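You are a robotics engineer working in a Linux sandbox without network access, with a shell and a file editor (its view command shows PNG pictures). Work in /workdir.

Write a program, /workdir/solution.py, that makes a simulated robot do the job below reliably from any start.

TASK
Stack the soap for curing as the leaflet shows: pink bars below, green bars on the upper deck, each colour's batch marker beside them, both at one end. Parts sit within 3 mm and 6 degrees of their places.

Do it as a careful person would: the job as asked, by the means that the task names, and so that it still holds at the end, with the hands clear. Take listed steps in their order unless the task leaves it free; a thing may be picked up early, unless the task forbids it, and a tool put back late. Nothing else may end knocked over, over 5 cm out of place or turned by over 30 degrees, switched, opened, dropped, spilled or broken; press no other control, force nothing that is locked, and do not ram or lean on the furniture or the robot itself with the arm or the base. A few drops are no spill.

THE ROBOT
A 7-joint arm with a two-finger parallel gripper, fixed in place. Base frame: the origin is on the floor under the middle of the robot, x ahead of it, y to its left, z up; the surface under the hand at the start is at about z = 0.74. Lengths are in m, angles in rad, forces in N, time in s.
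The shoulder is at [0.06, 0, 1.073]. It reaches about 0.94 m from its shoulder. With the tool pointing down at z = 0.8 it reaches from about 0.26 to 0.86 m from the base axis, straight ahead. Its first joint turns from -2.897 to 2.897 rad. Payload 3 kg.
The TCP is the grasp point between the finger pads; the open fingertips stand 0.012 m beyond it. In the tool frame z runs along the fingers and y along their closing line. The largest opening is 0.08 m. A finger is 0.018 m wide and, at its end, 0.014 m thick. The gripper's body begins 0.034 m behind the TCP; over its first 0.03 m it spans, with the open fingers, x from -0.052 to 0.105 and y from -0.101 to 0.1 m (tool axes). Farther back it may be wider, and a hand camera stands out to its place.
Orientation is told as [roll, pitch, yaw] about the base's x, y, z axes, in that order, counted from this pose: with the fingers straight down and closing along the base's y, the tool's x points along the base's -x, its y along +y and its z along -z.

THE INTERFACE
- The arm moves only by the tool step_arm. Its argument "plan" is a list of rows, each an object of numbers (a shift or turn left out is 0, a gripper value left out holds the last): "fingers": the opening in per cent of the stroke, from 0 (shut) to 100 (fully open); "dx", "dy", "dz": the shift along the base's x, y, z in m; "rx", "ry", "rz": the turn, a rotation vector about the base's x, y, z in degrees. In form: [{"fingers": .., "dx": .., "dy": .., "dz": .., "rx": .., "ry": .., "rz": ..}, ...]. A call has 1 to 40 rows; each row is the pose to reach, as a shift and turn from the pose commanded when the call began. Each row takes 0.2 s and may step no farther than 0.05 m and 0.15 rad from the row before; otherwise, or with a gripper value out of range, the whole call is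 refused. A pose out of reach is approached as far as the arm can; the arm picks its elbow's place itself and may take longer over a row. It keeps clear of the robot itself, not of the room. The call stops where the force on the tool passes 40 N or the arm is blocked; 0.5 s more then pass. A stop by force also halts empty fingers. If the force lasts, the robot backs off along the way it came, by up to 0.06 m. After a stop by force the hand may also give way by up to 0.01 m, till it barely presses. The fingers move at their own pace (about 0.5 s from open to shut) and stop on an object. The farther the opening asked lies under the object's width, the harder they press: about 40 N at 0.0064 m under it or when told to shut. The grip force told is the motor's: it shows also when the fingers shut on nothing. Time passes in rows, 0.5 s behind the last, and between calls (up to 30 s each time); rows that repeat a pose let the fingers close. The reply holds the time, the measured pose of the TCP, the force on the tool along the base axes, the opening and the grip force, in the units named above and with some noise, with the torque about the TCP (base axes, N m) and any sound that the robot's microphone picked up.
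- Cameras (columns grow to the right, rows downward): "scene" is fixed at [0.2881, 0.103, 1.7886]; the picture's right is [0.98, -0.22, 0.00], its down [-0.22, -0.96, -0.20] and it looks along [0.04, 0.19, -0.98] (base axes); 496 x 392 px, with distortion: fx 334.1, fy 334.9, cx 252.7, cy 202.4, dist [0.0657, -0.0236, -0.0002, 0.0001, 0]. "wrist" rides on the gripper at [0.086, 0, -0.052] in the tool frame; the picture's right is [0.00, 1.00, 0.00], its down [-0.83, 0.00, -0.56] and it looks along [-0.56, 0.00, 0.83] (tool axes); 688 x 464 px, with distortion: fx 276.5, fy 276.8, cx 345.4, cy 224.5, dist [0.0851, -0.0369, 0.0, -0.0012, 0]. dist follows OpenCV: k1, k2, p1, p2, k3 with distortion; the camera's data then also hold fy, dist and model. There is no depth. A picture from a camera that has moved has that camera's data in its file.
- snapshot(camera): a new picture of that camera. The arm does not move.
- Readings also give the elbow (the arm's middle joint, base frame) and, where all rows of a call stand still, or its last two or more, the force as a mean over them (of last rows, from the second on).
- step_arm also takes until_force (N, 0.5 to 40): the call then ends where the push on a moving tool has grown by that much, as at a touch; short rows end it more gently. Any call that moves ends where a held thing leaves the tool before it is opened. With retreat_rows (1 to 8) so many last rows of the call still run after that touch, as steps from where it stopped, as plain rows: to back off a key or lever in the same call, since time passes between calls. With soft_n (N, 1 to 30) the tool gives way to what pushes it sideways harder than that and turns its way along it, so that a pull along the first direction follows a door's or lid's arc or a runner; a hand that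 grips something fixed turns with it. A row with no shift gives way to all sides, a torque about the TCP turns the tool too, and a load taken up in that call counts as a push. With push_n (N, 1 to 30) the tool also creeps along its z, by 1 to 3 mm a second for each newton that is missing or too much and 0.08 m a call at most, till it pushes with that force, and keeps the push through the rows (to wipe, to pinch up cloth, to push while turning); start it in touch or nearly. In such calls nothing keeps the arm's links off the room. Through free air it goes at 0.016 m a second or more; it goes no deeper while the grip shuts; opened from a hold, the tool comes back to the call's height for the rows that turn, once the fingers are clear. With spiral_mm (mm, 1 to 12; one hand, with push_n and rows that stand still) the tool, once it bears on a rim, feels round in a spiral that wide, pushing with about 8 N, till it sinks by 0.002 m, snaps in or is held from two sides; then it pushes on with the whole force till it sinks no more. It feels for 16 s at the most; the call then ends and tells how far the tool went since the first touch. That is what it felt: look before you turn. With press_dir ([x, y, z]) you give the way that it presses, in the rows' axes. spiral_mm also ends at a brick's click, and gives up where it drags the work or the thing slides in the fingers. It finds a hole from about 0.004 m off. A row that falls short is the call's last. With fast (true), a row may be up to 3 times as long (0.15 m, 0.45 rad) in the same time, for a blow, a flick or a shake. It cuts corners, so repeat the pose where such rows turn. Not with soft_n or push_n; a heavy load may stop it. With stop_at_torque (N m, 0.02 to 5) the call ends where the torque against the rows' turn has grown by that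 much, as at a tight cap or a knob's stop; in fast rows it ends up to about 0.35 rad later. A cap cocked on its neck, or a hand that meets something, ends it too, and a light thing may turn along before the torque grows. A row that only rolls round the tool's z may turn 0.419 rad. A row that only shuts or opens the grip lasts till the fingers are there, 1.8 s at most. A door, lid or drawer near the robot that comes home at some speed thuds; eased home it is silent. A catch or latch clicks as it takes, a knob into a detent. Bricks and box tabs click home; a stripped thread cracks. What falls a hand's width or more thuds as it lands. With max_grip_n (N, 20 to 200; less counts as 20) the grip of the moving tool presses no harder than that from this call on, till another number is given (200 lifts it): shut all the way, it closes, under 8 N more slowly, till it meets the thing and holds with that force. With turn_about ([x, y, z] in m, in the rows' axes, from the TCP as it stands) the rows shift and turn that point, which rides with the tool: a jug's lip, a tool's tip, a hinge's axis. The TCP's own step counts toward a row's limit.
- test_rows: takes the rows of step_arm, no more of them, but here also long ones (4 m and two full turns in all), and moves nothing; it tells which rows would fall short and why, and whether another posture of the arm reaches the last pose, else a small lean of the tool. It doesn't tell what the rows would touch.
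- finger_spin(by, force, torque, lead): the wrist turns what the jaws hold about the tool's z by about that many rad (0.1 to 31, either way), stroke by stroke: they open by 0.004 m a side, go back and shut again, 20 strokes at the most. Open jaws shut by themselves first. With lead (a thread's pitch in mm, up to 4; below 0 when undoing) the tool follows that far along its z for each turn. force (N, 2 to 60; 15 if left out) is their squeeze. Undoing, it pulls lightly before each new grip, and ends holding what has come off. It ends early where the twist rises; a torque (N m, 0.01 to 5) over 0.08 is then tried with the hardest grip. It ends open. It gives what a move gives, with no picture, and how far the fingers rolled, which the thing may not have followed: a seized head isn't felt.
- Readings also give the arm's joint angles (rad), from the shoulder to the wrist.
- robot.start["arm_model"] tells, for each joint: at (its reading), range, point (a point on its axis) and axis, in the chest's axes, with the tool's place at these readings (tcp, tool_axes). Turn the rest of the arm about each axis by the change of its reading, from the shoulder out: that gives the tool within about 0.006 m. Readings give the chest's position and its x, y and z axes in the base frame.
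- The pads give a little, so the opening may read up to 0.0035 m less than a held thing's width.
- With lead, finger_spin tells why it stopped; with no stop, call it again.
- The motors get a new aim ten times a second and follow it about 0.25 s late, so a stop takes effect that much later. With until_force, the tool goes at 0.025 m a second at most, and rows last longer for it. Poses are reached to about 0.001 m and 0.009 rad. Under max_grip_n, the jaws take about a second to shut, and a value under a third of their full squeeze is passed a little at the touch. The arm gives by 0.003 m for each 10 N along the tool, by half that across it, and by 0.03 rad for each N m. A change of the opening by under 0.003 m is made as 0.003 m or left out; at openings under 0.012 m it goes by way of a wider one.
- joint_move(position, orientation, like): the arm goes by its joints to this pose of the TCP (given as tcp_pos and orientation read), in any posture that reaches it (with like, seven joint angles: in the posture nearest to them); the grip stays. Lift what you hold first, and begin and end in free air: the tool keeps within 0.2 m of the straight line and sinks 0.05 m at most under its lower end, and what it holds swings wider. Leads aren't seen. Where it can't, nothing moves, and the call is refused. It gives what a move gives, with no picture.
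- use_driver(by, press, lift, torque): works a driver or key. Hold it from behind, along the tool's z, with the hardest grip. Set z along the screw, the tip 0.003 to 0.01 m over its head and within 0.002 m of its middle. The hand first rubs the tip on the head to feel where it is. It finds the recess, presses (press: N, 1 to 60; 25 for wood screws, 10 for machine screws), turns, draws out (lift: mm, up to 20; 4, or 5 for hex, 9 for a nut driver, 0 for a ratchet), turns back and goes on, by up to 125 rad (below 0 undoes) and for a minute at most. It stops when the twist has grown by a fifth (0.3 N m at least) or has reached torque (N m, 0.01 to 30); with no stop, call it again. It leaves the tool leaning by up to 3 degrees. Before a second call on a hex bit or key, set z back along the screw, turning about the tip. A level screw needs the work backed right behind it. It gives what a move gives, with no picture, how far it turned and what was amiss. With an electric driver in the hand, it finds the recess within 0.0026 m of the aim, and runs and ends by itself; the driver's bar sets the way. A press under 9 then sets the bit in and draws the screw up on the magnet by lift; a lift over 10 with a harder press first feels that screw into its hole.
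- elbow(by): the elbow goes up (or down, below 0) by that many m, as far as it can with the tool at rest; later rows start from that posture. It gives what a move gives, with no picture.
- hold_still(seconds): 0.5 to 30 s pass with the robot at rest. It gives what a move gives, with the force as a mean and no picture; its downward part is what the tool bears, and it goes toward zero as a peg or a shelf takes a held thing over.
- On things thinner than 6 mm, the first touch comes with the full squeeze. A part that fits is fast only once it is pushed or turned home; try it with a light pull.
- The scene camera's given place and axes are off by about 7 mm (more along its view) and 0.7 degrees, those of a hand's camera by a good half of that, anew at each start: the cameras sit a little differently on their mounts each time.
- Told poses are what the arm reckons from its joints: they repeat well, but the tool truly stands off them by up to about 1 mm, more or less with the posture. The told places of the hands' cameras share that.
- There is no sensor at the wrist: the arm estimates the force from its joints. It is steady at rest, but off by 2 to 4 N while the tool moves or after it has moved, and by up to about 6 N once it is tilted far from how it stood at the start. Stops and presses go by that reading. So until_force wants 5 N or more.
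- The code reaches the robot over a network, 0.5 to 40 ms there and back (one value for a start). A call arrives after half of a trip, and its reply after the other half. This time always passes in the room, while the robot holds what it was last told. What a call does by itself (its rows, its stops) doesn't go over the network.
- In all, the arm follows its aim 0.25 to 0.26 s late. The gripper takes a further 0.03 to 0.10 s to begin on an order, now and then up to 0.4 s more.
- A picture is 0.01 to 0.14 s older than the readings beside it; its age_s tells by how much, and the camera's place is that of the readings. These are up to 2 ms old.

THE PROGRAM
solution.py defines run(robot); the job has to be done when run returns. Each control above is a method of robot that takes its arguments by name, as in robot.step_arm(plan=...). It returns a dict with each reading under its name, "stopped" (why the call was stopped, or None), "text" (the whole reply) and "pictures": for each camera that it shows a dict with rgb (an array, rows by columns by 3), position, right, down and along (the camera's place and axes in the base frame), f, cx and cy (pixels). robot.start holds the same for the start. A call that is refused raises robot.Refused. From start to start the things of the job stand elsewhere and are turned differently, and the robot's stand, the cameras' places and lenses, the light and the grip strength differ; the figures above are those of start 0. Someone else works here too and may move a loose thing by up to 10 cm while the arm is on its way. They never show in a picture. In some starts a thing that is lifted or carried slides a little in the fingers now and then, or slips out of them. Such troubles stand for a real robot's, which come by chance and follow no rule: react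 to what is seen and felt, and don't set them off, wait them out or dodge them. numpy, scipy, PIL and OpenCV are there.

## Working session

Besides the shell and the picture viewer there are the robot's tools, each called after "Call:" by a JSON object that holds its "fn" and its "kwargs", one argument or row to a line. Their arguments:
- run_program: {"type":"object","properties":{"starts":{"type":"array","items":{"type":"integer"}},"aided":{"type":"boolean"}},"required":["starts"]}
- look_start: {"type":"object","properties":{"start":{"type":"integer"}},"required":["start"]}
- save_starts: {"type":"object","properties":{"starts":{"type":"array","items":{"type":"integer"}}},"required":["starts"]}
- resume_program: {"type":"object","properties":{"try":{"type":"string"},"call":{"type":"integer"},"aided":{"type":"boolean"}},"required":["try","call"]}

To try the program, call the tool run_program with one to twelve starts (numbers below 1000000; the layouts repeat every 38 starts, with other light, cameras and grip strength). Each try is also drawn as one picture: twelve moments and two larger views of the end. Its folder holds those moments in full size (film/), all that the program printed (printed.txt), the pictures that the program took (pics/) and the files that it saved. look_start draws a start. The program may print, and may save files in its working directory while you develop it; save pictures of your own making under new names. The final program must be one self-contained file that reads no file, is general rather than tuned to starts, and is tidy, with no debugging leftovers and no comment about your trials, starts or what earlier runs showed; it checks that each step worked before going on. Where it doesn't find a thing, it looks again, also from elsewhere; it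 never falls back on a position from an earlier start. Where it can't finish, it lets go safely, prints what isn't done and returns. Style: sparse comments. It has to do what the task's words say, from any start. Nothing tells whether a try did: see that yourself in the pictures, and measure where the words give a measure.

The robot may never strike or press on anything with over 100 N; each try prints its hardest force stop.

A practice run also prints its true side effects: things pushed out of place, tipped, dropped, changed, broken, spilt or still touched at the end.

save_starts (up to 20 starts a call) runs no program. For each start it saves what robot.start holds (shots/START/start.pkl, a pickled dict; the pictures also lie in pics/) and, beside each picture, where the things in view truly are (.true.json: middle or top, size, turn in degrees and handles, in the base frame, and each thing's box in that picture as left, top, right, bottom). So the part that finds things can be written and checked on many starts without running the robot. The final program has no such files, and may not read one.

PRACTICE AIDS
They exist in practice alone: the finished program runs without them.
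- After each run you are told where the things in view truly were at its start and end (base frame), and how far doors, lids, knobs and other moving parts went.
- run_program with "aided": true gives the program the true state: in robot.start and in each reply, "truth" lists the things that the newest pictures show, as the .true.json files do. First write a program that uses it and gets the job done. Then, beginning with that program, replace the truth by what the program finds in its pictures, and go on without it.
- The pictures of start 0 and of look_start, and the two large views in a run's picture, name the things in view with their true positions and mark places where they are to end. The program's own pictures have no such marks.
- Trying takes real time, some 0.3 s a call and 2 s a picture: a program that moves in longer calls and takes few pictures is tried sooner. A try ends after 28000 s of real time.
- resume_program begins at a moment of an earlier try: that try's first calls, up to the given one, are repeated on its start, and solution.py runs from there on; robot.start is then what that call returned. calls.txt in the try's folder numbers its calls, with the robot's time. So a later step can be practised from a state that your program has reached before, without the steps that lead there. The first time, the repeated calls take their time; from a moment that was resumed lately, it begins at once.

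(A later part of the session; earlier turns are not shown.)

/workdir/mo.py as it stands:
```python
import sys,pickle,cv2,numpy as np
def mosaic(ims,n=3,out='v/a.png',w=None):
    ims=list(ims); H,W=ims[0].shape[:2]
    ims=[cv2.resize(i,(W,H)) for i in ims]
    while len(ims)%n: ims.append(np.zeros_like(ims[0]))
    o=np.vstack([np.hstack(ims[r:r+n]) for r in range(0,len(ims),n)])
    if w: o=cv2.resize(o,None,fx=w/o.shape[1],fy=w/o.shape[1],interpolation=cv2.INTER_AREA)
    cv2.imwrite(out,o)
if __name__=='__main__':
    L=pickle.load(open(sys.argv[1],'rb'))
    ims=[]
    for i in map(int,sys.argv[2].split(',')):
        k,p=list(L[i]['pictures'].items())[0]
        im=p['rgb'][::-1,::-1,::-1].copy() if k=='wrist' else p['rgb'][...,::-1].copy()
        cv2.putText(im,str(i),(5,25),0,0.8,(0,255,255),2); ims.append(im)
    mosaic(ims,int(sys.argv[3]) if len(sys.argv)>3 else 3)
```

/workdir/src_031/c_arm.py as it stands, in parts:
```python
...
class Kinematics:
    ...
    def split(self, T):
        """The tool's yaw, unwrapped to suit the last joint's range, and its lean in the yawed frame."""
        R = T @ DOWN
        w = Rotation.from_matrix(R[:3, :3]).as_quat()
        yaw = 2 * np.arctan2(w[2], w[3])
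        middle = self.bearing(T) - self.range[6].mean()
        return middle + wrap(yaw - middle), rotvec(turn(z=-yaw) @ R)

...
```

Call:
{"fn": "run_program", "kwargs": {
  "starts": [20,21,22,23,24,25,26,27,28,29,30,31]
}}

```text
start 20: the program ran to its end; ended at 650 s after 359 calls; force stops 0; side effects: none; picture: runs/032_start20/film.png
truly, at the start (base frame, m): rack base middle [0.544, 0.545, 0.754], turned -44.0 degrees; upper deck middle [0.405, 0.402, 0.749], turned -45.0 degrees; rack post middle [0.401, 0.729, 0.804], turned 45.0 degrees; rack post middle [0.367, 0.763, 0.804], turned 45.0 degrees; rack post middle [0.722, 0.408, 0.804], turned 45.0 degrees; rack post middle [0.756, 0.374, 0.804], turned 45.0 degrees; pink soap bar middle [0.258, 0.544, 0.773], turned 42.0 degrees; pink soap bar middle [0.191, 0.683, 0.773], turned -112.0 degrees; pink soap bar middle [0.599, 0.196, 0.773], turned 42.0 degrees; pink soap bar middle [0.281, 0.666, 0.773], turned 40.0 degrees; pink soap bar middle [0.643, 0.332, 0.773], turned 42.0 degrees; pink soap bar middle [0.746, 0.261, 0.773], turned -152.0 degrees; pink batch marker middle [0.384, 0.824, 0.765], turned -34.0 degrees; green soap bar middle [0.207, 0.565, 0.773], turned 36.0 degrees; green soap bar middle [0.547, 0.251, 0.773], turned 36.0 degrees; green soap bar middle [0.664, 0.175, 0.773], turned 41.0 degrees
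truly, at the end (base frame, m): rack base middle [0.544, 0.545, 0.754], turned -44.0 degrees; upper deck middle [0.544, 0.545, 0.872], turned -44.0 degrees; rack post middle [0.459, 0.683, 0.815], turned 9.0 degrees; rack post middle [0.403, 0.625, 0.815], turned 58.0 degrees; rack post middle [0.629, 0.408, 0.815], turned 93.0 degrees; pink soap bar middle [0.461, 0.627, 0.793], turned 46.0 degrees; pink soap bar middle [0.56, 0.529, 0.793], turned -133.0 degrees; pink soap bar middle [0.495, 0.593, 0.793], turned 47.0 degrees; pink soap bar middle [0.627, 0.465, 0.793], turned 45.0 degrees; pink soap bar middle [0.526, 0.561, 0.793], turned 46.0 degrees; pink soap bar middle [0.593, 0.498, 0.793], turned -134.0 degrees; green soap bar middle [0.496, 0.594, 0.906], turned 47.0 degrees; green soap bar middle [0.561, 0.528, 0.906], turned 46.0 degrees; green soap bar middle [0.593, 0.497, 0.906], turned 45.0 degrees; green soap bar middle [0.46, 0.625, 0.906], turned 45.0 degrees; green soap bar middle [0.526, 0.561, 0.906], turned -134.0 degrees
[26] ** STOP stopped in row 5: the held thing left the tool; the commanded pose is now the measured one
[26] ** Setback: the pink bar slipped out.
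[359] ** The stack is complete.
360 calls, 94 pictures, 1134 s, cpu 103 s

start 21: the program ran to its end; ended at 483 s after 290 calls; force stops 0; side effects: none; picture: runs/032_start21/film.png
truly, at the start (base frame, m): rack base middle [0.497, 0.378, 0.754], turned -49.0 degrees; upper deck middle [0.368, 0.241, 0.749], turned -46.0 degrees; rack post middle [0.366, 0.552, 0.804], turned 45.0 degrees; rack post middle [0.332, 0.586, 0.804], turned 45.0 degrees; rack post middle [0.687, 0.231, 0.804], turned 45.0 degrees; rack post middle [0.721, 0.197, 0.804], turned 45.0 degrees; pink soap bar middle [0.201, 0.386, 0.773], turned 42.0 degrees; pink soap bar middle [0.101, 0.448, 0.773], turned 38.0 degrees; pink soap bar middle [0.571, 0.02, 0.773], turned 27.0 degrees; pink soap bar middle [0.254, 0.523, 0.773], turned 42.0 degrees; pink soap bar middle [0.608, 0.16, 0.773], turned 34.0 degrees; pink soap bar middle [0.693, 0.084, 0.773], turned -113.0 degrees; pink batch marker middle [0.455, 0.636, 0.765], turned 124.0 degrees; green soap bar middle [0.167, 0.429, 0.773], turned 56.0 degrees; green soap bar middle [0.507, 0.071, 0.773], turned 49.0 degrees; green soap bar middle [0.63, -0.012, 0.773], turned -138.0 degrees
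truly, at the end (base frame, m): rack base middle [0.497, 0.378, 0.754], turned -49.0 degrees; upper deck middle [0.497, 0.379, 0.872], turned -49.0 degrees; rack post middle [0.425, 0.523, 0.815], turned 0.0 degrees; rack post middle [0.364, 0.47, 0.815], turned 26.0 degrees; rack post middle [0.569, 0.234, 0.815], turned 25.0 degrees; pink soap bar middle [0.483, 0.396, 0.793], turned 41.0 degrees; pink soap bar middle [0.513, 0.359, 0.793], turned 41.0 degrees; pink soap bar middle [0.574, 0.29, 0.793], turned 41.0 degrees; pink soap bar middle [0.422, 0.465, 0.793], turned -139.0 degrees; pink soap bar middle [0.542, 0.325, 0.793], turned 41.0 degrees; pink soap bar middle [0.454, 0.431, 0.793], turned -138.0 degrees; pink batch marker middle [0.6, 0.259, 0.78], turned -139.0 degrees; green soap bar middle [0.482, 0.396, 0.906], turned 41.0 degrees; green soap bar middle [0.514, 0.36, 0.906], turned 41.0 degrees; green soap bar middle [0.543, 0.326, 0.906], turned -139.0 degrees; green soap bar middle [0.421, 0.466, 0.906], turned 41.0 degrees
[290] ** The stack is complete.
291 calls, 71 pictures, 867 s, cpu 67 s

start 22: the program ran to its end; ended at 801 s after 434 calls; force stops 0; side effects: none; picture: runs/032_start22/film.png
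truly, at the start (base frame, m): rack base middle [0.423, 0.422, 0.754], turned -45.0 degrees; upper deck middle [0.309, 0.317, 0.749], turned -47.0 degrees; rack post middle [0.295, 0.623, 0.804], turned 45.0 degrees; rack post middle [0.261, 0.657, 0.804], turned 45.0 degrees; rack post middle [0.616, 0.302, 0.804], turned 45.0 degrees; rack post middle [0.65, 0.268, 0.804], turned 45.0 degrees; pink soap bar middle [0.135, 0.451, 0.773], turned 49.0 degrees; pink soap bar middle [0.038, 0.534, 0.773], turned 52.0 degrees; pink soap bar middle [0.476, 0.099, 0.773], turned 46.0 degrees; pink soap bar middle [0.19, 0.581, 0.773], turned 30.0 degrees; pink soap bar middle [0.522, 0.213, 0.773], turned 37.0 degrees; pink soap bar middle [0.635, 0.169, 0.773], turned -138.0 degrees; pink batch marker middle [0.173, 0.675, 0.748], turned 154.0 degrees; green soap bar middle [0.067, 0.487, 0.773], turned 35.0 degrees; green soap bar middle [0.43, 0.138, 0.773], turned 45.0 degrees; green soap bar middle [0.546, 0.079, 0.773], turned 32.0 degrees
truly, at the end (base frame, m): rack base middle [0.423, 0.422, 0.754], turned -45.0 degrees; upper deck middle [0.422, 0.423, 0.872], turned -45.0 degrees; rack post middle [0.34, 0.562, 0.815], turned 57.0 degrees; rack post middle [0.283, 0.505, 0.815], turned 26.0 degrees; rack post middle [0.504, 0.283, 0.815], turned 68.0 degrees; pink soap bar middle [0.504, 0.34, 0.793], turned 45.0 degrees; pink soap bar middle [0.34, 0.505, 0.793], turned 44.0 degrees; pink soap bar middle [0.405, 0.44, 0.793], turned 45.0 degrees; pink soap bar middle [0.439, 0.406, 0.793], turned 46.0 degrees; pink soap bar middle [0.373, 0.471, 0.793], turned 46.0 degrees; pink soap bar middle [0.47, 0.374, 0.793], turned -135.0 degrees; green soap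 bar middle [0.374, 0.471, 0.906], turned 45.0 degrees; green soap bar middle [0.503, 0.341, 0.906], turned 47.0 degrees; green soap bar middle [0.44, 0.406, 0.906], turned 45.0 degrees; green soap bar middle [0.34, 0.506, 0.906], turned 45.0 degrees; green soap bar middle [0.469, 0.374, 0.906], turned 45.0 degrees
[335] ** Setback: the arm doesn't get there: out of reach.
[336] ** Setback: the arm stopped: out of reach.
[337] ** Setback: the arm stopped: out of reach.
[338] ** Setback: the arm stopped: out of reach.
[434] ** The stack is complete.
435 calls, 106 pictures, 1347 s, cpu 144 s

start 23: the program ran to its end; ended at 477 s after 297 calls; force stops 0; side effects: none; picture: runs/032_start23/film.png
truly, at the start (base frame, m): rack base middle [0.532, -0.083, 0.754], turned -85.0 degrees; upper deck middle [0.371, -0.1, 0.749], turned -90.0 degrees; rack post middle [0.599, 0.132, 0.804], turned 0.0 degrees; rack post middle [0.599, 0.18, 0.804], turned 0.0 degrees; rack post middle [0.599, -0.322, 0.804], turned 0.0 degrees; rack post middle [0.599, -0.37, 0.804], turned 0.0 degrees; pink soap bar middle [0.333, 0.123, 0.773], turned -15.0 degrees; pink soap bar middle [0.35, 0.255, 0.773], turned 17.0 degrees; pink soap bar middle [0.38, -0.382, 0.773], turned 3.0 degrees; pink soap bar middle [0.5, 0.177, 0.773], turned 12.0 degrees; pink soap bar middle [0.516, -0.311, 0.773], turned -14.0 degrees; pink soap bar middle [0.47, -0.435, 0.773], turned -13.0 degrees; pink batch marker middle [0.663, 0.236, 0.765], turned -7.0 degrees; green soap bar middle [0.364, 0.188, 0.773], turned 0.0 degrees; green soap bar middle [0.396, -0.307, 0.773], turned -1.0 degrees; green soap bar middle [0.361, -0.434, 0.773], turned -5.0 degrees
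truly, at the end (base frame, m): rack base middle [0.532, -0.083, 0.754], turned -85.0 degrees; upper deck middle [0.532, -0.084, 0.872], turned -85.0 degrees; rack post middle [0.558, 0.077, 0.815], turned -56.0 degrees; rack post middle [0.477, 0.069, 0.815], turned -21.0 degrees; rack post middle [0.505, -0.243, 0.815], turned 9.0 degrees; pink soap bar middle [0.526, -0.016, 0.793], turned 5.0 degrees; pink soap bar middle [0.535, -0.107, 0.793], turned 5.0 degrees; pink soap bar middle [0.521, 0.031, 0.793], turned 5.0 degrees; pink soap bar middle [0.53, -0.061, 0.793], turned 5.0 degrees; pink soap bar middle [0.541, -0.2, 0.793], turned 5.0 degrees; pink soap bar middle [0.537, -0.152, 0.793], turned 5.0 degrees; green soap bar middle [0.53, -0.061, 0.906], turned 5.0 degrees; green soap bar middle [0.533, -0.109, 0.906], turned 5.0 degrees; green soap bar middle [0.539, -0.153, 0.906], turned 5.0 degrees; green soap bar middle [0.521, 0.031, 0.906], turned 5.0 degrees; green soap bar middle [0.527, -0.016, 0.906], turned -173.0 degrees
[297] ** The stack is complete.
298 calls, 71 pictures, 845 s, cpu 68 s

start 24: the program ran to its end; ended at 835 s after 472 calls; force stops 0; side effects: none; picture: runs/032_start24/film.png
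truly, at the start (base frame, m): rack base middle [0.455, 0.408, 0.754], turned -44.0 degrees; upper deck middle [0.352, 0.295, 0.749], turned 131.0 degrees; rack post middle [0.366, 0.623, 0.804], turned 45.0 degrees; rack post middle [0.332, 0.657, 0.804], turned 45.0 degrees; rack post middle [0.687, 0.302, 0.804], turned 45.0 degrees; rack post middle [0.721, 0.268, 0.804], turned 45.0 degrees; pink soap bar middle [0.185, 0.428, 0.773], turned 41.0 degrees; pink soap bar middle [0.091, 0.521, 0.773], turned -94.0 degrees; pink soap bar middle [0.556, 0.116, 0.773], turned 48.0 degrees; pink soap bar middle [0.236, 0.606, 0.773], turned 60.0 degrees; pink soap bar middle [0.585, 0.242, 0.773], turned 46.0 degrees; pink soap bar middle [0.679, 0.148, 0.773], turned 57.0 degrees; pink batch marker middle [0.353, 0.776, 0.765], turned -164.0 degrees; green soap bar middle [0.172, 0.5, 0.773], turned -128.0 degrees; green soap bar middle [0.517, 0.159, 0.773], turned 57.0 degrees; green soap bar middle [0.585, 0.041, 0.773], turned 93.0 degrees
truly, at the end (base frame, m): rack base middle [0.455, 0.408, 0.754], turned -44.0 degrees; upper deck middle [0.455, 0.409, 0.872], turned 136.0 degrees; rack post middle [0.37, 0.546, 0.815], turned 6.0 degrees; rack post middle [0.314, 0.489, 0.815], turned 60.0 degrees; rack post middle [0.538, 0.27, 0.815], turned 36.0 degrees; pink soap bar middle [0.438, 0.424, 0.793], turned 46.0 degrees; pink soap bar middle [0.472, 0.391, 0.793], turned -134.0 degrees; pink soap bar middle [0.505, 0.36, 0.793], turned 46.0 degrees; pink soap bar middle [0.406, 0.456, 0.793], turned 46.0 degrees; pink soap bar middle [0.373, 0.488, 0.793], turned 46.0 degrees; pink soap bar middle [0.538, 0.326, 0.793], turned 46.0 degrees; green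 soap bar middle [0.406, 0.456, 0.906], turned -133.0 degrees; green soap bar middle [0.538, 0.327, 0.906], turned 46.0 degrees; green soap bar middle [0.504, 0.36, 0.906], turned 46.0 degrees; green soap bar middle [0.373, 0.488, 0.906], turned -135.0 degrees; green soap bar middle [0.439, 0.425, 0.906], turned -134.0 degrees
[78] ** STOP stopped in row 2: the held thing left the tool; the commanded pose is now the measured one
[78] ** Setback: the pink bar slipped out.
[111] ** STOP stopped in row 2: the held thing left the tool; the commanded pose is now the measured one
[111] ** Setback: the pink bar slipped out.
[333] ** STOP stopped in row 10: the held thing left the tool; the commanded pose is now the measured one
[333] ** Setback: the green bar slipped out.
[385] ** Setback: the arm doesn't get there: no free way.
[472] ** The stack is complete.
473 calls, 131 pictures, 1287 s, cpu 144 s

start 25: the program ran to its end; ended at 492 s after 296 calls; force stops 0; side effects: none; picture: runs/032_start25/film.png
truly, at the start (base frame, m): rack base middle [0.435, 0.432, 0.754], turned -53.0 degrees; upper deck middle [0.264, 0.29, 0.749], turned -44.0 degrees; rack post middle [0.295, 0.623, 0.804], turned 45.0 degrees; rack post middle [0.261, 0.657, 0.804], turned 45.0 degrees; rack post middle [0.616, 0.302, 0.804], turned 45.0 degrees; rack post middle [0.65, 0.268, 0.804], turned 45.0 degrees; pink soap bar middle [0.124, 0.441, 0.773], turned 47.0 degrees; pink soap bar middle [0.013, 0.519, 0.773], turned 46.0 degrees; pink soap bar middle [0.485, 0.108, 0.773], turned 32.0 degrees; pink soap bar middle [0.172, 0.571, 0.773], turned 43.0 degrees; pink soap bar middle [0.535, 0.234, 0.773], turned 44.0 degrees; pink soap bar middle [0.604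, 0.144, 0.773], turned 35.0 degrees; pink batch marker middle [0.32, 0.786, 0.765], turned -37.0 degrees; green soap bar middle [0.069, 0.472, 0.773], turned 40.0 degrees; green soap bar middle [0.418, 0.117, 0.773], turned 43.0 degrees; green soap bar middle [0.532, 0.046, 0.773], turned -110.0 degrees
truly, at the end (base frame, m): rack base middle [0.435, 0.432, 0.754], turned -53.0 degrees; upper deck middle [0.435, 0.432, 0.872], turned -52.0 degrees; rack post middle [0.372, 0.581, 0.815], turned 26.0 degrees; rack post middle [0.308, 0.532, 0.815], turned 26.0 degrees; rack post middle [0.563, 0.331, 0.815], turned 85.0 degrees; rack post middle [0.499, 0.282, 0.815], turned 62.0 degrees; pink soap bar middle [0.476, 0.376, 0.793], turned 38.0 degrees; pink soap bar middle [0.451, 0.412, 0.793], turned 37.0 degrees; pink soap bar middle [0.394, 0.486, 0.793], turned 40.0 degrees; pink soap bar middle [0.421, 0.45, 0.793], turned 37.0 degrees; pink soap bar middle [0.365, 0.523, 0.793], turned 37.0 degrees; pink soap bar middle [0.506, 0.34, 0.793], turned 38.0 degrees; pink batch marker middle [0.531, 0.307, 0.78], turned 37.0 degrees; green soap bar middle [0.42, 0.451, 0.906], turned 38.0 degrees; green soap bar middle [0.451, 0.412, 0.906], turned 38.0 degrees; green soap bar middle [0.477, 0.378, 0.906], turned -142.0 degrees
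[296] ** The stack is complete.
297 calls, 73 pictures, 923 s, cpu 70 s

start 26: the program ran to its end; ended at 522 s after 305 calls; force stops 0; side effects: none; picture: runs/032_start26/film.png
truly, at the start (base frame, m): rack base middle [0.574, -0.151, 0.754], turned -86.0 degrees; upper deck middle [0.371, -0.147, 0.749], turned -92.0 degrees; rack post middle [0.599, 0.082, 0.804], turned 0.0 degrees; rack post middle [0.599, 0.13, 0.804], turned 0.0 degrees; rack post middle [0.599, -0.372, 0.804], turned 0.0 degrees; rack post middle [0.599, -0.42, 0.804], turned 0.0 degrees; pink soap bar middle [0.33, 0.067, 0.773], turned -1.0 degrees; pink soap bar middle [0.34, 0.208, 0.773], turned -161.0 degrees; pink soap bar middle [0.372, -0.418, 0.773], turned 13.0 degrees; pink soap bar middle [0.484, 0.141, 0.773], turned -3.0 degrees; pink soap bar middle [0.499, -0.375, 0.773], turned -175.0 degrees; pink soap bar middle [0.489, -0.495, 0.773], turned -5.0 degrees; pink batch marker middle [0.734, 0.15, 0.765], turned 59.0 degrees; green soap bar middle [0.351, 0.129, 0.773], turned -20.0 degrees; green soap bar middle [0.392, -0.357, 0.773], turned -2.0 degrees; green soap bar middle [0.329, -0.496, 0.773], turned -7.0 degrees
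truly, at the end (base frame, m): rack base middle [0.574, -0.151, 0.754], turned -86.0 degrees; upper deck middle [0.574, -0.151, 0.872], turned -86.0 degrees; rack post middle [0.602, 0.008, 0.815], turned -55.0 degrees; rack post middle [0.522, 0.002, 0.815], turned -20.0 degrees; rack post middle [0.625, -0.305, 0.815], turned 37.0 degrees; rack post middle [0.545, -0.311, 0.815], turned 5.0 degrees; pink soap bar middle [0.572, -0.129, 0.793], turned 4.0 degrees; pink soap bar middle [0.575, -0.176, 0.793], turned -176.0 degrees; pink soap bar middle [0.568, -0.083, 0.793], turned 6.0 degrees; pink soap bar middle [0.565, -0.036, 0.793], turned 4.0 degrees; pink soap bar middle [0.578, -0.221, 0.793], turned -176.0 degrees; pink soap bar middle [0.583, -0.268, 0.793], turned -176.0 degrees; pink batch marker middle [0.585, -0.309, 0.78], turned 6.0 degrees; green soap bar middle [0.572, -0.128, 0.906], turned 4.0 degrees; green soap bar middle [0.576, -0.176, 0.906], turned 4.0 degrees; green soap bar middle [0.579, -0.22, 0.906], turned 4.0 degrees
[305] ** The stack is complete.
306 calls, 75 pictures, 917 s, cpu 69 s

start 27: the program ran to its end; ended at 735 s after 402 calls; force stops 0; side effects: none; picture: runs/032_start27/film.png
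truly, at the start (base frame, m): rack base middle [0.516, 0.462, 0.754], turned -44.0 degrees; upper deck middle [0.38, 0.313, 0.749], turned -45.0 degrees; rack post middle [0.401, 0.658, 0.804], turned 45.0 degrees; rack post middle [0.367, 0.692, 0.804], turned 45.0 degrees; rack post middle [0.722, 0.337, 0.804], turned 45.0 degrees; rack post middle [0.756, 0.303, 0.804], turned 45.0 degrees; pink soap bar middle [0.234, 0.471, 0.773], turned 52.0 degrees; pink soap bar middle [0.129, 0.56, 0.773], turned -149.0 degrees; pink soap bar middle [0.572, 0.124, 0.773], turned 43.0 degrees; pink soap bar middle [0.31, 0.627, 0.773], turned 40.0 degrees; pink soap bar middle [0.631, 0.252, 0.773], turned 53.0 degrees; pink soap bar middle [0.763, 0.204, 0.773], turned 33.0 degrees; pink batch marker middle [0.315, 0.751, 0.765], turned 178.0 degrees; green soap bar middle [0.168, 0.512, 0.773], turned 43.0 degrees; green soap bar middle [0.539, 0.159, 0.773], turned 43.0 degrees; green soap bar middle [0.617, 0.071, 0.773], turned -106.0 degrees
truly, at the end (base frame, m): rack base middle [0.516, 0.462, 0.754], turned -44.0 degrees; upper deck middle [0.516, 0.462, 0.872], turned -44.0 degrees; rack post middle [0.431, 0.6, 0.815], turned 1.0 degrees; rack post middle [0.375, 0.542, 0.815], turned 28.0 degrees; rack post middle [0.599, 0.323, 0.815], turned 60.0 degrees; pink soap bar middle [0.532, 0.444, 0.793], turned 47.0 degrees; pink soap bar middle [0.467, 0.509, 0.793], turned -135.0 degrees; pink soap bar middle [0.433, 0.542, 0.793], turned 46.0 degrees; pink soap bar middle [0.499, 0.478, 0.793], turned 46.0 degrees; pink soap bar middle [0.565, 0.414, 0.793], turned 46.0 degrees; pink soap bar middle [0.599, 0.379, 0.793], turned 46.0 degrees; green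 soap bar middle [0.532, 0.445, 0.906], turned 44.0 degrees; green soap bar middle [0.598, 0.381, 0.906], turned 46.0 degrees; green soap bar middle [0.564, 0.414, 0.906], turned -135.0 degrees; green soap bar middle [0.499, 0.478, 0.906], turned 46.0 degrees; green soap bar middle [0.467, 0.51, 0.906], turned -133.0 degrees
[289] ** STOP stopped in row 1: the held thing left the tool; the commanded pose is now the measured one
[289] ** Setback: the green bar slipped out.
[402] ** The stack is complete.
403 calls, 102 pictures, 1227 s, cpu 139 s

start 28: the program ran to its end; ended at 777 s after 432 calls; force stops 0; side effects: none; picture: runs/032_start28/film.png
truly, at the start (base frame, m): rack base middle [0.436, 0.461, 0.754], turned -48.0 degrees; upper deck middle [0.335, 0.335, 0.749], turned -50.0 degrees; rack post middle [0.33, 0.658, 0.804], turned 45.0 degrees; rack post middle [0.296, 0.692, 0.804], turned 45.0 degrees; rack post middle [0.651, 0.337, 0.804], turned 45.0 degrees; rack post middle [0.685, 0.303, 0.804], turned 45.0 degrees; pink soap bar middle [0.07, 0.563, 0.773], turned 41.0 degrees; pink soap bar middle [0.52, 0.12, 0.773], turned 45.0 degrees; pink soap bar middle [0.229, 0.616, 0.773], turned 42.0 degrees; pink soap bar middle [0.58, 0.264, 0.773], turned 45.0 degrees; pink soap bar middle [0.635, 0.174, 0.773], turned 40.0 degrees; pink batch marker middle [0.359, 0.797, 0.765], turned -159.0 degrees; green soap bar middle [0.135, 0.534, 0.773], turned 43.0 degrees; green soap bar middle [0.474, 0.16, 0.773], turned 50.0 degrees; green soap bar middle [0.573, 0.086, 0.773], turned 42.0 degrees; green soap bar middle [0.168, 0.658, 0.773], turned -170.0 degrees
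truly, at the end (base frame, m): rack base middle [0.436, 0.461, 0.754], turned -48.0 degrees; upper deck middle [0.436, 0.462, 0.872], turned -48.0 degrees; rack post middle [0.36, 0.605, 0.815], turned 63.0 degrees; rack post middle [0.301, 0.551, 0.815], turned 26.0 degrees; rack post middle [0.51, 0.317, 0.815], turned 61.0 degrees; pink soap bar middle [0.359, 0.547, 0.793], turned 41.0 degrees; pink soap bar middle [0.513, 0.374, 0.793], turned 42.0 degrees; pink soap bar middle [0.452, 0.444, 0.793], turned 43.0 degrees; pink soap bar middle [0.419, 0.478, 0.793], turned 42.0 degrees; pink soap bar middle [0.39, 0.511, 0.793], turned 42.0 degrees; pink soap bar middle [0.482, 0.41, 0.793], turned 42.0 degrees; green soap bar middle [0.39, 0.513, 0.906], turned 44.0 degrees; green soap bar middle [0.452, 0.443, 0.906], turned 42.0 degrees; green soap bar middle [0.481, 0.41, 0.906], turned 42.0 degrees; green soap bar middle [0.42, 0.479, 0.906], turned 42.0 degrees; green soap bar middle [0.359, 0.548, 0.906], turned -138.0 degrees
[280] ** STOP stopped in row 17: the held thing left the tool; the commanded pose is now the measured one
[280] ** Setback: the green bar slipped out.
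[368] ** STOP stopped in row 11: the held thing left the tool; the commanded pose is now the measured one
[368] ** Setback: the green bar slipped out.
[432] ** The stack is complete.
433 calls, 113 pictures, 1246 s, cpu 125 s

start 29: the program ran to its end; ended at 643 s after 363 calls; force stops 0; side effects: none; picture: runs/032_start29/film.png
truly, at the start (base frame, m): rack base middle [0.725, -0.106, 0.754], turned -87.0 degrees; upper deck middle [0.576, -0.108, 0.749], turned -88.0 degrees; rack post middle [0.799, 0.132, 0.804], turned 0.0 degrees; rack post middle [0.799, 0.18, 0.804], turned 0.0 degrees; rack post middle [0.799, -0.322, 0.804], turned 0.0 degrees; rack post middle [0.799, -0.37, 0.804], turned 0.0 degrees; pink soap bar middle [0.567, 0.119, 0.773], turned 9.0 degrees; pink soap bar middle [0.521, 0.238, 0.773], turned -161.0 degrees; pink soap bar middle [0.531, -0.368, 0.773], turned -1.0 degrees; pink soap bar middle [0.704, 0.181, 0.773], turned -15.0 degrees; pink soap bar middle [0.7, -0.316, 0.773], turned 0.0 degrees; pink soap bar middle [0.711, -0.442, 0.773], turned -21.0 degrees; pink batch marker middle [0.908, 0.247, 0.765], turned 52.0 degrees; green soap bar middle [0.561, 0.173, 0.773], turned -3.0 degrees; green soap bar middle [0.548, -0.321, 0.773], turned -4.0 degrees; green soap bar middle [0.576, -0.439, 0.773], turned 14.0 degrees
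truly, at the end (base frame, m): rack base middle [0.725, -0.106, 0.754], turned -87.0 degrees; upper deck middle [0.725, -0.105, 0.872], turned -87.0 degrees; rack post middle [0.757, 0.053, 0.815], turned -60.0 degrees; rack post middle [0.677, 0.049, 0.815], turned -24.0 degrees; rack post middle [0.693, -0.265, 0.815], turned 1.0 degrees; pink soap bar middle [0.729, -0.174, 0.793], turned 3.0 degrees; pink soap bar middle [0.725, -0.13, 0.793], turned -176.0 degrees; pink soap bar middle [0.72, 0.01, 0.793], turned 3.0 degrees; pink soap bar middle [0.722, -0.037, 0.793], turned 3.0 degrees; pink soap bar middle [0.724, -0.083, 0.793], turned 3.0 degrees; pink soap bar middle [0.731, -0.221, 0.793], turned 3.0 degrees; green soap bar middle [0.723, -0.036, 0.906], turned 6.0 degrees; green soap bar middle [0.731, -0.219, 0.906], turned 3.0 degrees; green soap bar middle [0.729, -0.173, 0.906], turned 3.0 degrees; green soap bar middle [0.718, 0.011, 0.906], turned 3.0 degrees; green soap bar middle [0.724, -0.081, 0.906], turned 3.0 degrees
[152] ** STOP stopped in row 1: the held thing left the tool; the commanded pose is now the measured one
[152] ** Setback: the green bar slipped out.
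[363] ** The stack is complete.
364 calls, 93 pictures, 1096 s, cpu 119 s

start 30: the program ran to its end; ended at 570 s after 324 calls; force stops 0; side effects: none; picture: runs/032_start30/film.png
truly, at the start (base frame, m): rack base middle [0.401, 0.48, 0.754], turned -41.0 degrees; upper deck middle [0.293, 0.374, 0.749], turned -43.0 degrees; rack post middle [0.295, 0.694, 0.804], turned 45.0 degrees; rack post middle [0.261, 0.728, 0.804], turned 45.0 degrees; rack post middle [0.616, 0.373, 0.804], turned 45.0 degrees; rack post middle [0.65, 0.339, 0.804], turned 45.0 degrees; pink soap bar middle [0.123, 0.505, 0.773], turned 31.0 degrees; pink soap bar middle [0.032, 0.581, 0.773], turned 32.0 degrees; pink soap bar middle [0.401, 0.146, 0.773], turned 129.0 degrees; pink soap bar middle [0.171, 0.651, 0.773], turned -134.0 degrees; pink soap bar middle [0.551, 0.313, 0.773], turned 48.0 degrees; pink soap bar middle [0.626, 0.209, 0.773], turned 47.0 degrees; pink batch marker middle [0.316, 0.76, 0.765], turned -48.0 degrees; green soap bar middle [0.096, 0.565, 0.773], turned 50.0 degrees; green soap bar middle [0.459, 0.236, 0.773], turned 53.0 degrees; green soap bar middle [0.525, 0.146, 0.773], turned -10.0 degrees
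truly, at the end (base frame, m): rack base middle [0.401, 0.48, 0.754], turned -41.0 degrees; upper deck middle [0.401, 0.48, 0.872], turned -41.0 degrees; rack post middle [0.308, 0.613, 0.815], turned 36.0 degrees; rack post middle [0.256, 0.551, 0.815], turned 35.0 degrees; rack post middle [0.494, 0.346, 0.815], turned 63.0 degrees; pink soap bar middle [0.349, 0.524, 0.793], turned 50.0 degrees; pink soap bar middle [0.313, 0.555, 0.793], turned 49.0 degrees; pink soap bar middle [0.42, 0.464, 0.793], turned -131.0 degrees; pink soap bar middle [0.383, 0.495, 0.793], turned -131.0 degrees; pink soap bar middle [0.489, 0.404, 0.793], turned 49.0 degrees; pink soap bar middle [0.453, 0.435, 0.793], turned 49.0 degrees; green soap bar middle [0.35, 0.525, 0.906], turned 49.0 degrees; green soap bar middle [0.489, 0.405, 0.906], turned 50.0 degrees; green soap bar middle [0.453, 0.436, 0.906], turned 49.0 degrees; green soap bar middle [0.314, 0.555, 0.906], turned -130.0 degrees; green soap bar middle [0.383, 0.495, 0.906], turned 49.0 degrees
[324] ** The stack is complete.
325 calls, 81 pictures, 1000 s, cpu 95 s

start 31: the program ran to its end; ended at 526 s after 299 calls; force stops 0; side effects: none; picture: runs/032_start31/film.png
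truly, at the start (base frame, m): rack base middle [0.461, 0.452, 0.754], turned -50.0 degrees; upper deck middle [0.324, 0.311, 0.749], turned -45.0 degrees; rack post middle [0.33, 0.658, 0.804], turned 45.0 degrees; rack post middle [0.296, 0.692, 0.804], turned 45.0 degrees; rack post middle [0.651, 0.337, 0.804], turned 45.0 degrees; rack post middle [0.685, 0.303, 0.804], turned 45.0 degrees; pink soap bar middle [0.174, 0.489, 0.773], turned 53.0 degrees; pink soap bar middle [0.08, 0.563, 0.773], turned -147.0 degrees; pink soap bar middle [0.53, 0.143, 0.773], turned 56.0 degrees; pink soap bar middle [0.208, 0.602, 0.773], turned 39.0 degrees; pink soap bar middle [0.569, 0.267, 0.773], turned 44.0 degrees; pink soap bar middle [0.656, 0.154, 0.773], turned 45.0 degrees; pink batch marker middle [0.226, 0.716, 0.765], turned 69.0 degrees; green soap bar middle [0.12, 0.53, 0.773], turned 45.0 degrees; green soap bar middle [0.478, 0.179, 0.773], turned 45.0 degrees; green soap bar middle [0.564, 0.079, 0.773], turned 50.0 degrees
truly, at the end (base frame, m): rack base middle [0.461, 0.452, 0.754], turned -50.0 degrees; upper deck middle [0.461, 0.451, 0.872], turned -50.0 degrees; rack post middle [0.389, 0.597, 0.815], turned 24.0 degrees; rack post middle [0.328, 0.545, 0.815], turned 57.0 degrees; rack post middle [0.531, 0.306, 0.815], turned 63.0 degrees; pink soap bar middle [0.476, 0.434, 0.793], turned 42.0 degrees; pink soap bar middle [0.446, 0.469, 0.793], turned -139.0 degrees; pink soap bar middle [0.416, 0.504, 0.793], turned 40.0 degrees; pink soap bar middle [0.505, 0.399, 0.793], turned 40.0 degrees; pink soap bar middle [0.386, 0.54, 0.793], turned 40.0 degrees; pink soap bar middle [0.536, 0.363, 0.793], turned 41.0 degrees; green soap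 bar middle [0.417, 0.504, 0.906], turned 43.0 degrees; green soap bar middle [0.477, 0.432, 0.906], turned 40.0 degrees; green soap bar middle [0.505, 0.398, 0.906], turned 41.0 degrees; green soap bar middle [0.386, 0.539, 0.906], turned 41.0 degrees; green soap bar middle [0.446, 0.469, 0.906], turned 41.0 degrees
[299] ** The stack is complete.
300 calls, 75 pictures, 970 s, cpu 84 s
```

```bash
cd /workdir; export OMP_NUM_THREADS=1 OPENBLAS_NUM_THREADS=1; ls runs/032_start20/film | tr '\n' ' '; cat > ends.py <<'E'
# the last wrist pictures of tries
import sys,glob,cv2,numpy as np
from mo import mosaic
ims=[]
for d in sorted(glob.glob(f'runs/{sys.argv[1]}_start*'),key=lambda d:int(d.split('start')[1])):
    f=sorted(glob.glob(d+'/pics/*wrist.png'))[-2]; im=cv2.imread(f)[::-1,::-1][60:,60:-60].copy(); im=cv2.resize(im,(480,340),interpolation=cv2.INTER_AREA); cv2.putText(im,d.split('start')[1],(5,25),0,0.8,(0,255,255),2); ims.append(im)
mosaic(ims,4)
E
python ends.py 032; grep -v "offer\|stock" runs/032_start22/log.txt | awk -F'[][]' '$2>318 && $2<372' | cut -c1-170;  grep -v "offer\|stock" runs/032_start24/log.txt | awk -F'[][]' '$2>330 && $2<420' | cut -c1-170
```

```text
00_0s.png 01_27s.png 02_61s.png 03_90s.png 04_123s.png 05_166s.png 06_212s.png 07_267s.png 08_339s.png 09_425s.png 10_530s.png 11_650s.png [319] grip green bar width=25.90 off=(-0.6 -0.2 0.3) r=(0.1 0.0 -0.2) lean=0.00 at=(0.0 12.0 58.5)
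[320] travel green bar rows=22 top=971.80
[323] load green bar first=1.01 sup=1.02 gain=0.99 d=(0.0 0.0 -0.0) r=(0.0 0.0 0.0) n=128
[323] locate deck kept=0.65 best=0.66 moved=0.1mm/0.0°
[325] down green bar off=(-0.0 -0.2 -13.1) r=(0.2 -0.1 0.2) touched=True short=0.10 f=(-0.2 0.8 -1.1)
[328] put green bar sup=0.95 d=(1.0 1.1 0.0) r=(0.0 0.0 -0.4)
[328] MOVE green bar cost=5.17 to=('bar', 'green')
[328] travel None rows=10 top=981.82
[330] locate green bar kept=0.70 best=0.85 moved=1.2mm/0.4°
[332] grip green bar width=25.90 off=(-0.7 0.0 -0.0) r=(0.2 -0.2 0.2) lean=15.00 at=(0.0 35.0 58.5)
[333] travel green bar rows=48 top=972.42
[335] ** Setback: the arm doesn't get there: out of reach.
[336] ** Setback: the arm stopped: out of reach.
[337] ** Setback: the arm stopped: out of reach.
[338] ** Setback: the arm stopped: out of reach.
[340] travel green bar rows=29 top=869.80
[345] down green bar off=(-8.0 0.4 -32.0) r=(0.0 -0.2 0.1) touched=True short=0.00 f=(0.4 0.3 -0.6)
[351] unwind None rows=28 q=(1.9 0.2 -1.5 2.6 0.7 0.6 1.3)
[354] unwound None q=(0.9 -0.2 0.0 2.1 0.0 1.3 -0.0)
[360] ridges green bar a=1.75 b=0.00
[360] examined green bar n=4 at=(476.0 148.0 773.7) z=(0.0 0.0 1.0)
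[332] travel green bar rows=30 top=971.10
[333] ** STOP stopped in row 10: the held thing left the tool; the commanded pose is now the measured one
[333] ** Setback: the green bar slipped out.
[366] ridges green bar a=0.50 b=-1.57
[366] examined green bar n=4 at=(276.0 646.1 763.1) z=(1.0 0.2 -0.1)
[366] MOVE green bar cost=6.24 to=table
[367] travel None rows=7 top=901.42
[370] locate green bar kept=0.62 best=0.75 moved=0.9mm/0.3°
[372] grip green bar width=66.00 off=(0.1 0.6 0.3) r=(-0.1 -0.1 -0.2) lean=18.27 at=(5.0 0.0 33.0)
[374] travel green bar rows=74 top=846.39
[380] load green bar first=0.95 sup=0.95 gain=0.00 d=(-0.0 -0.0 0.0) r=(-0.0 0.0 -0.0) n=128
[382] down green bar off=(4.6 -0.4 -2.8) r=(-0.1 -0.1 0.1) touched=True short=-1.13 f=(-0.6 -4.9 1.6)
[385] put green bar sup=0.50 d=(0.1 0.0 0.0) r=(0.0 0.2 0.0)
[385] MOVE green bar cost=10.19 to=table
[385] travel None rows=0 top=873.00
[385] ** Setback: the arm doesn't get there: no free way.
[407] MOVE green bar cost=10.85 to=table
[407] travel None rows=29 top=1028.23
[411] locate green bar kept=0.22 best=0.86 moved=1.2mm/0.1°
[413] grip green bar width=25.80 off=(0.2 -0.2 0.3) r=(0.2 0.1 -0.2) lean=45.00 at=(0.0 35.0 58.5)
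[415] travel green bar rows=34 top=1093.73
[419] load green bar first=0.83 sup=0.96 gain=55.73 d=(-0.0 0.0 0.0) r=(-0.0 -0.0 -0.0) n=128
```

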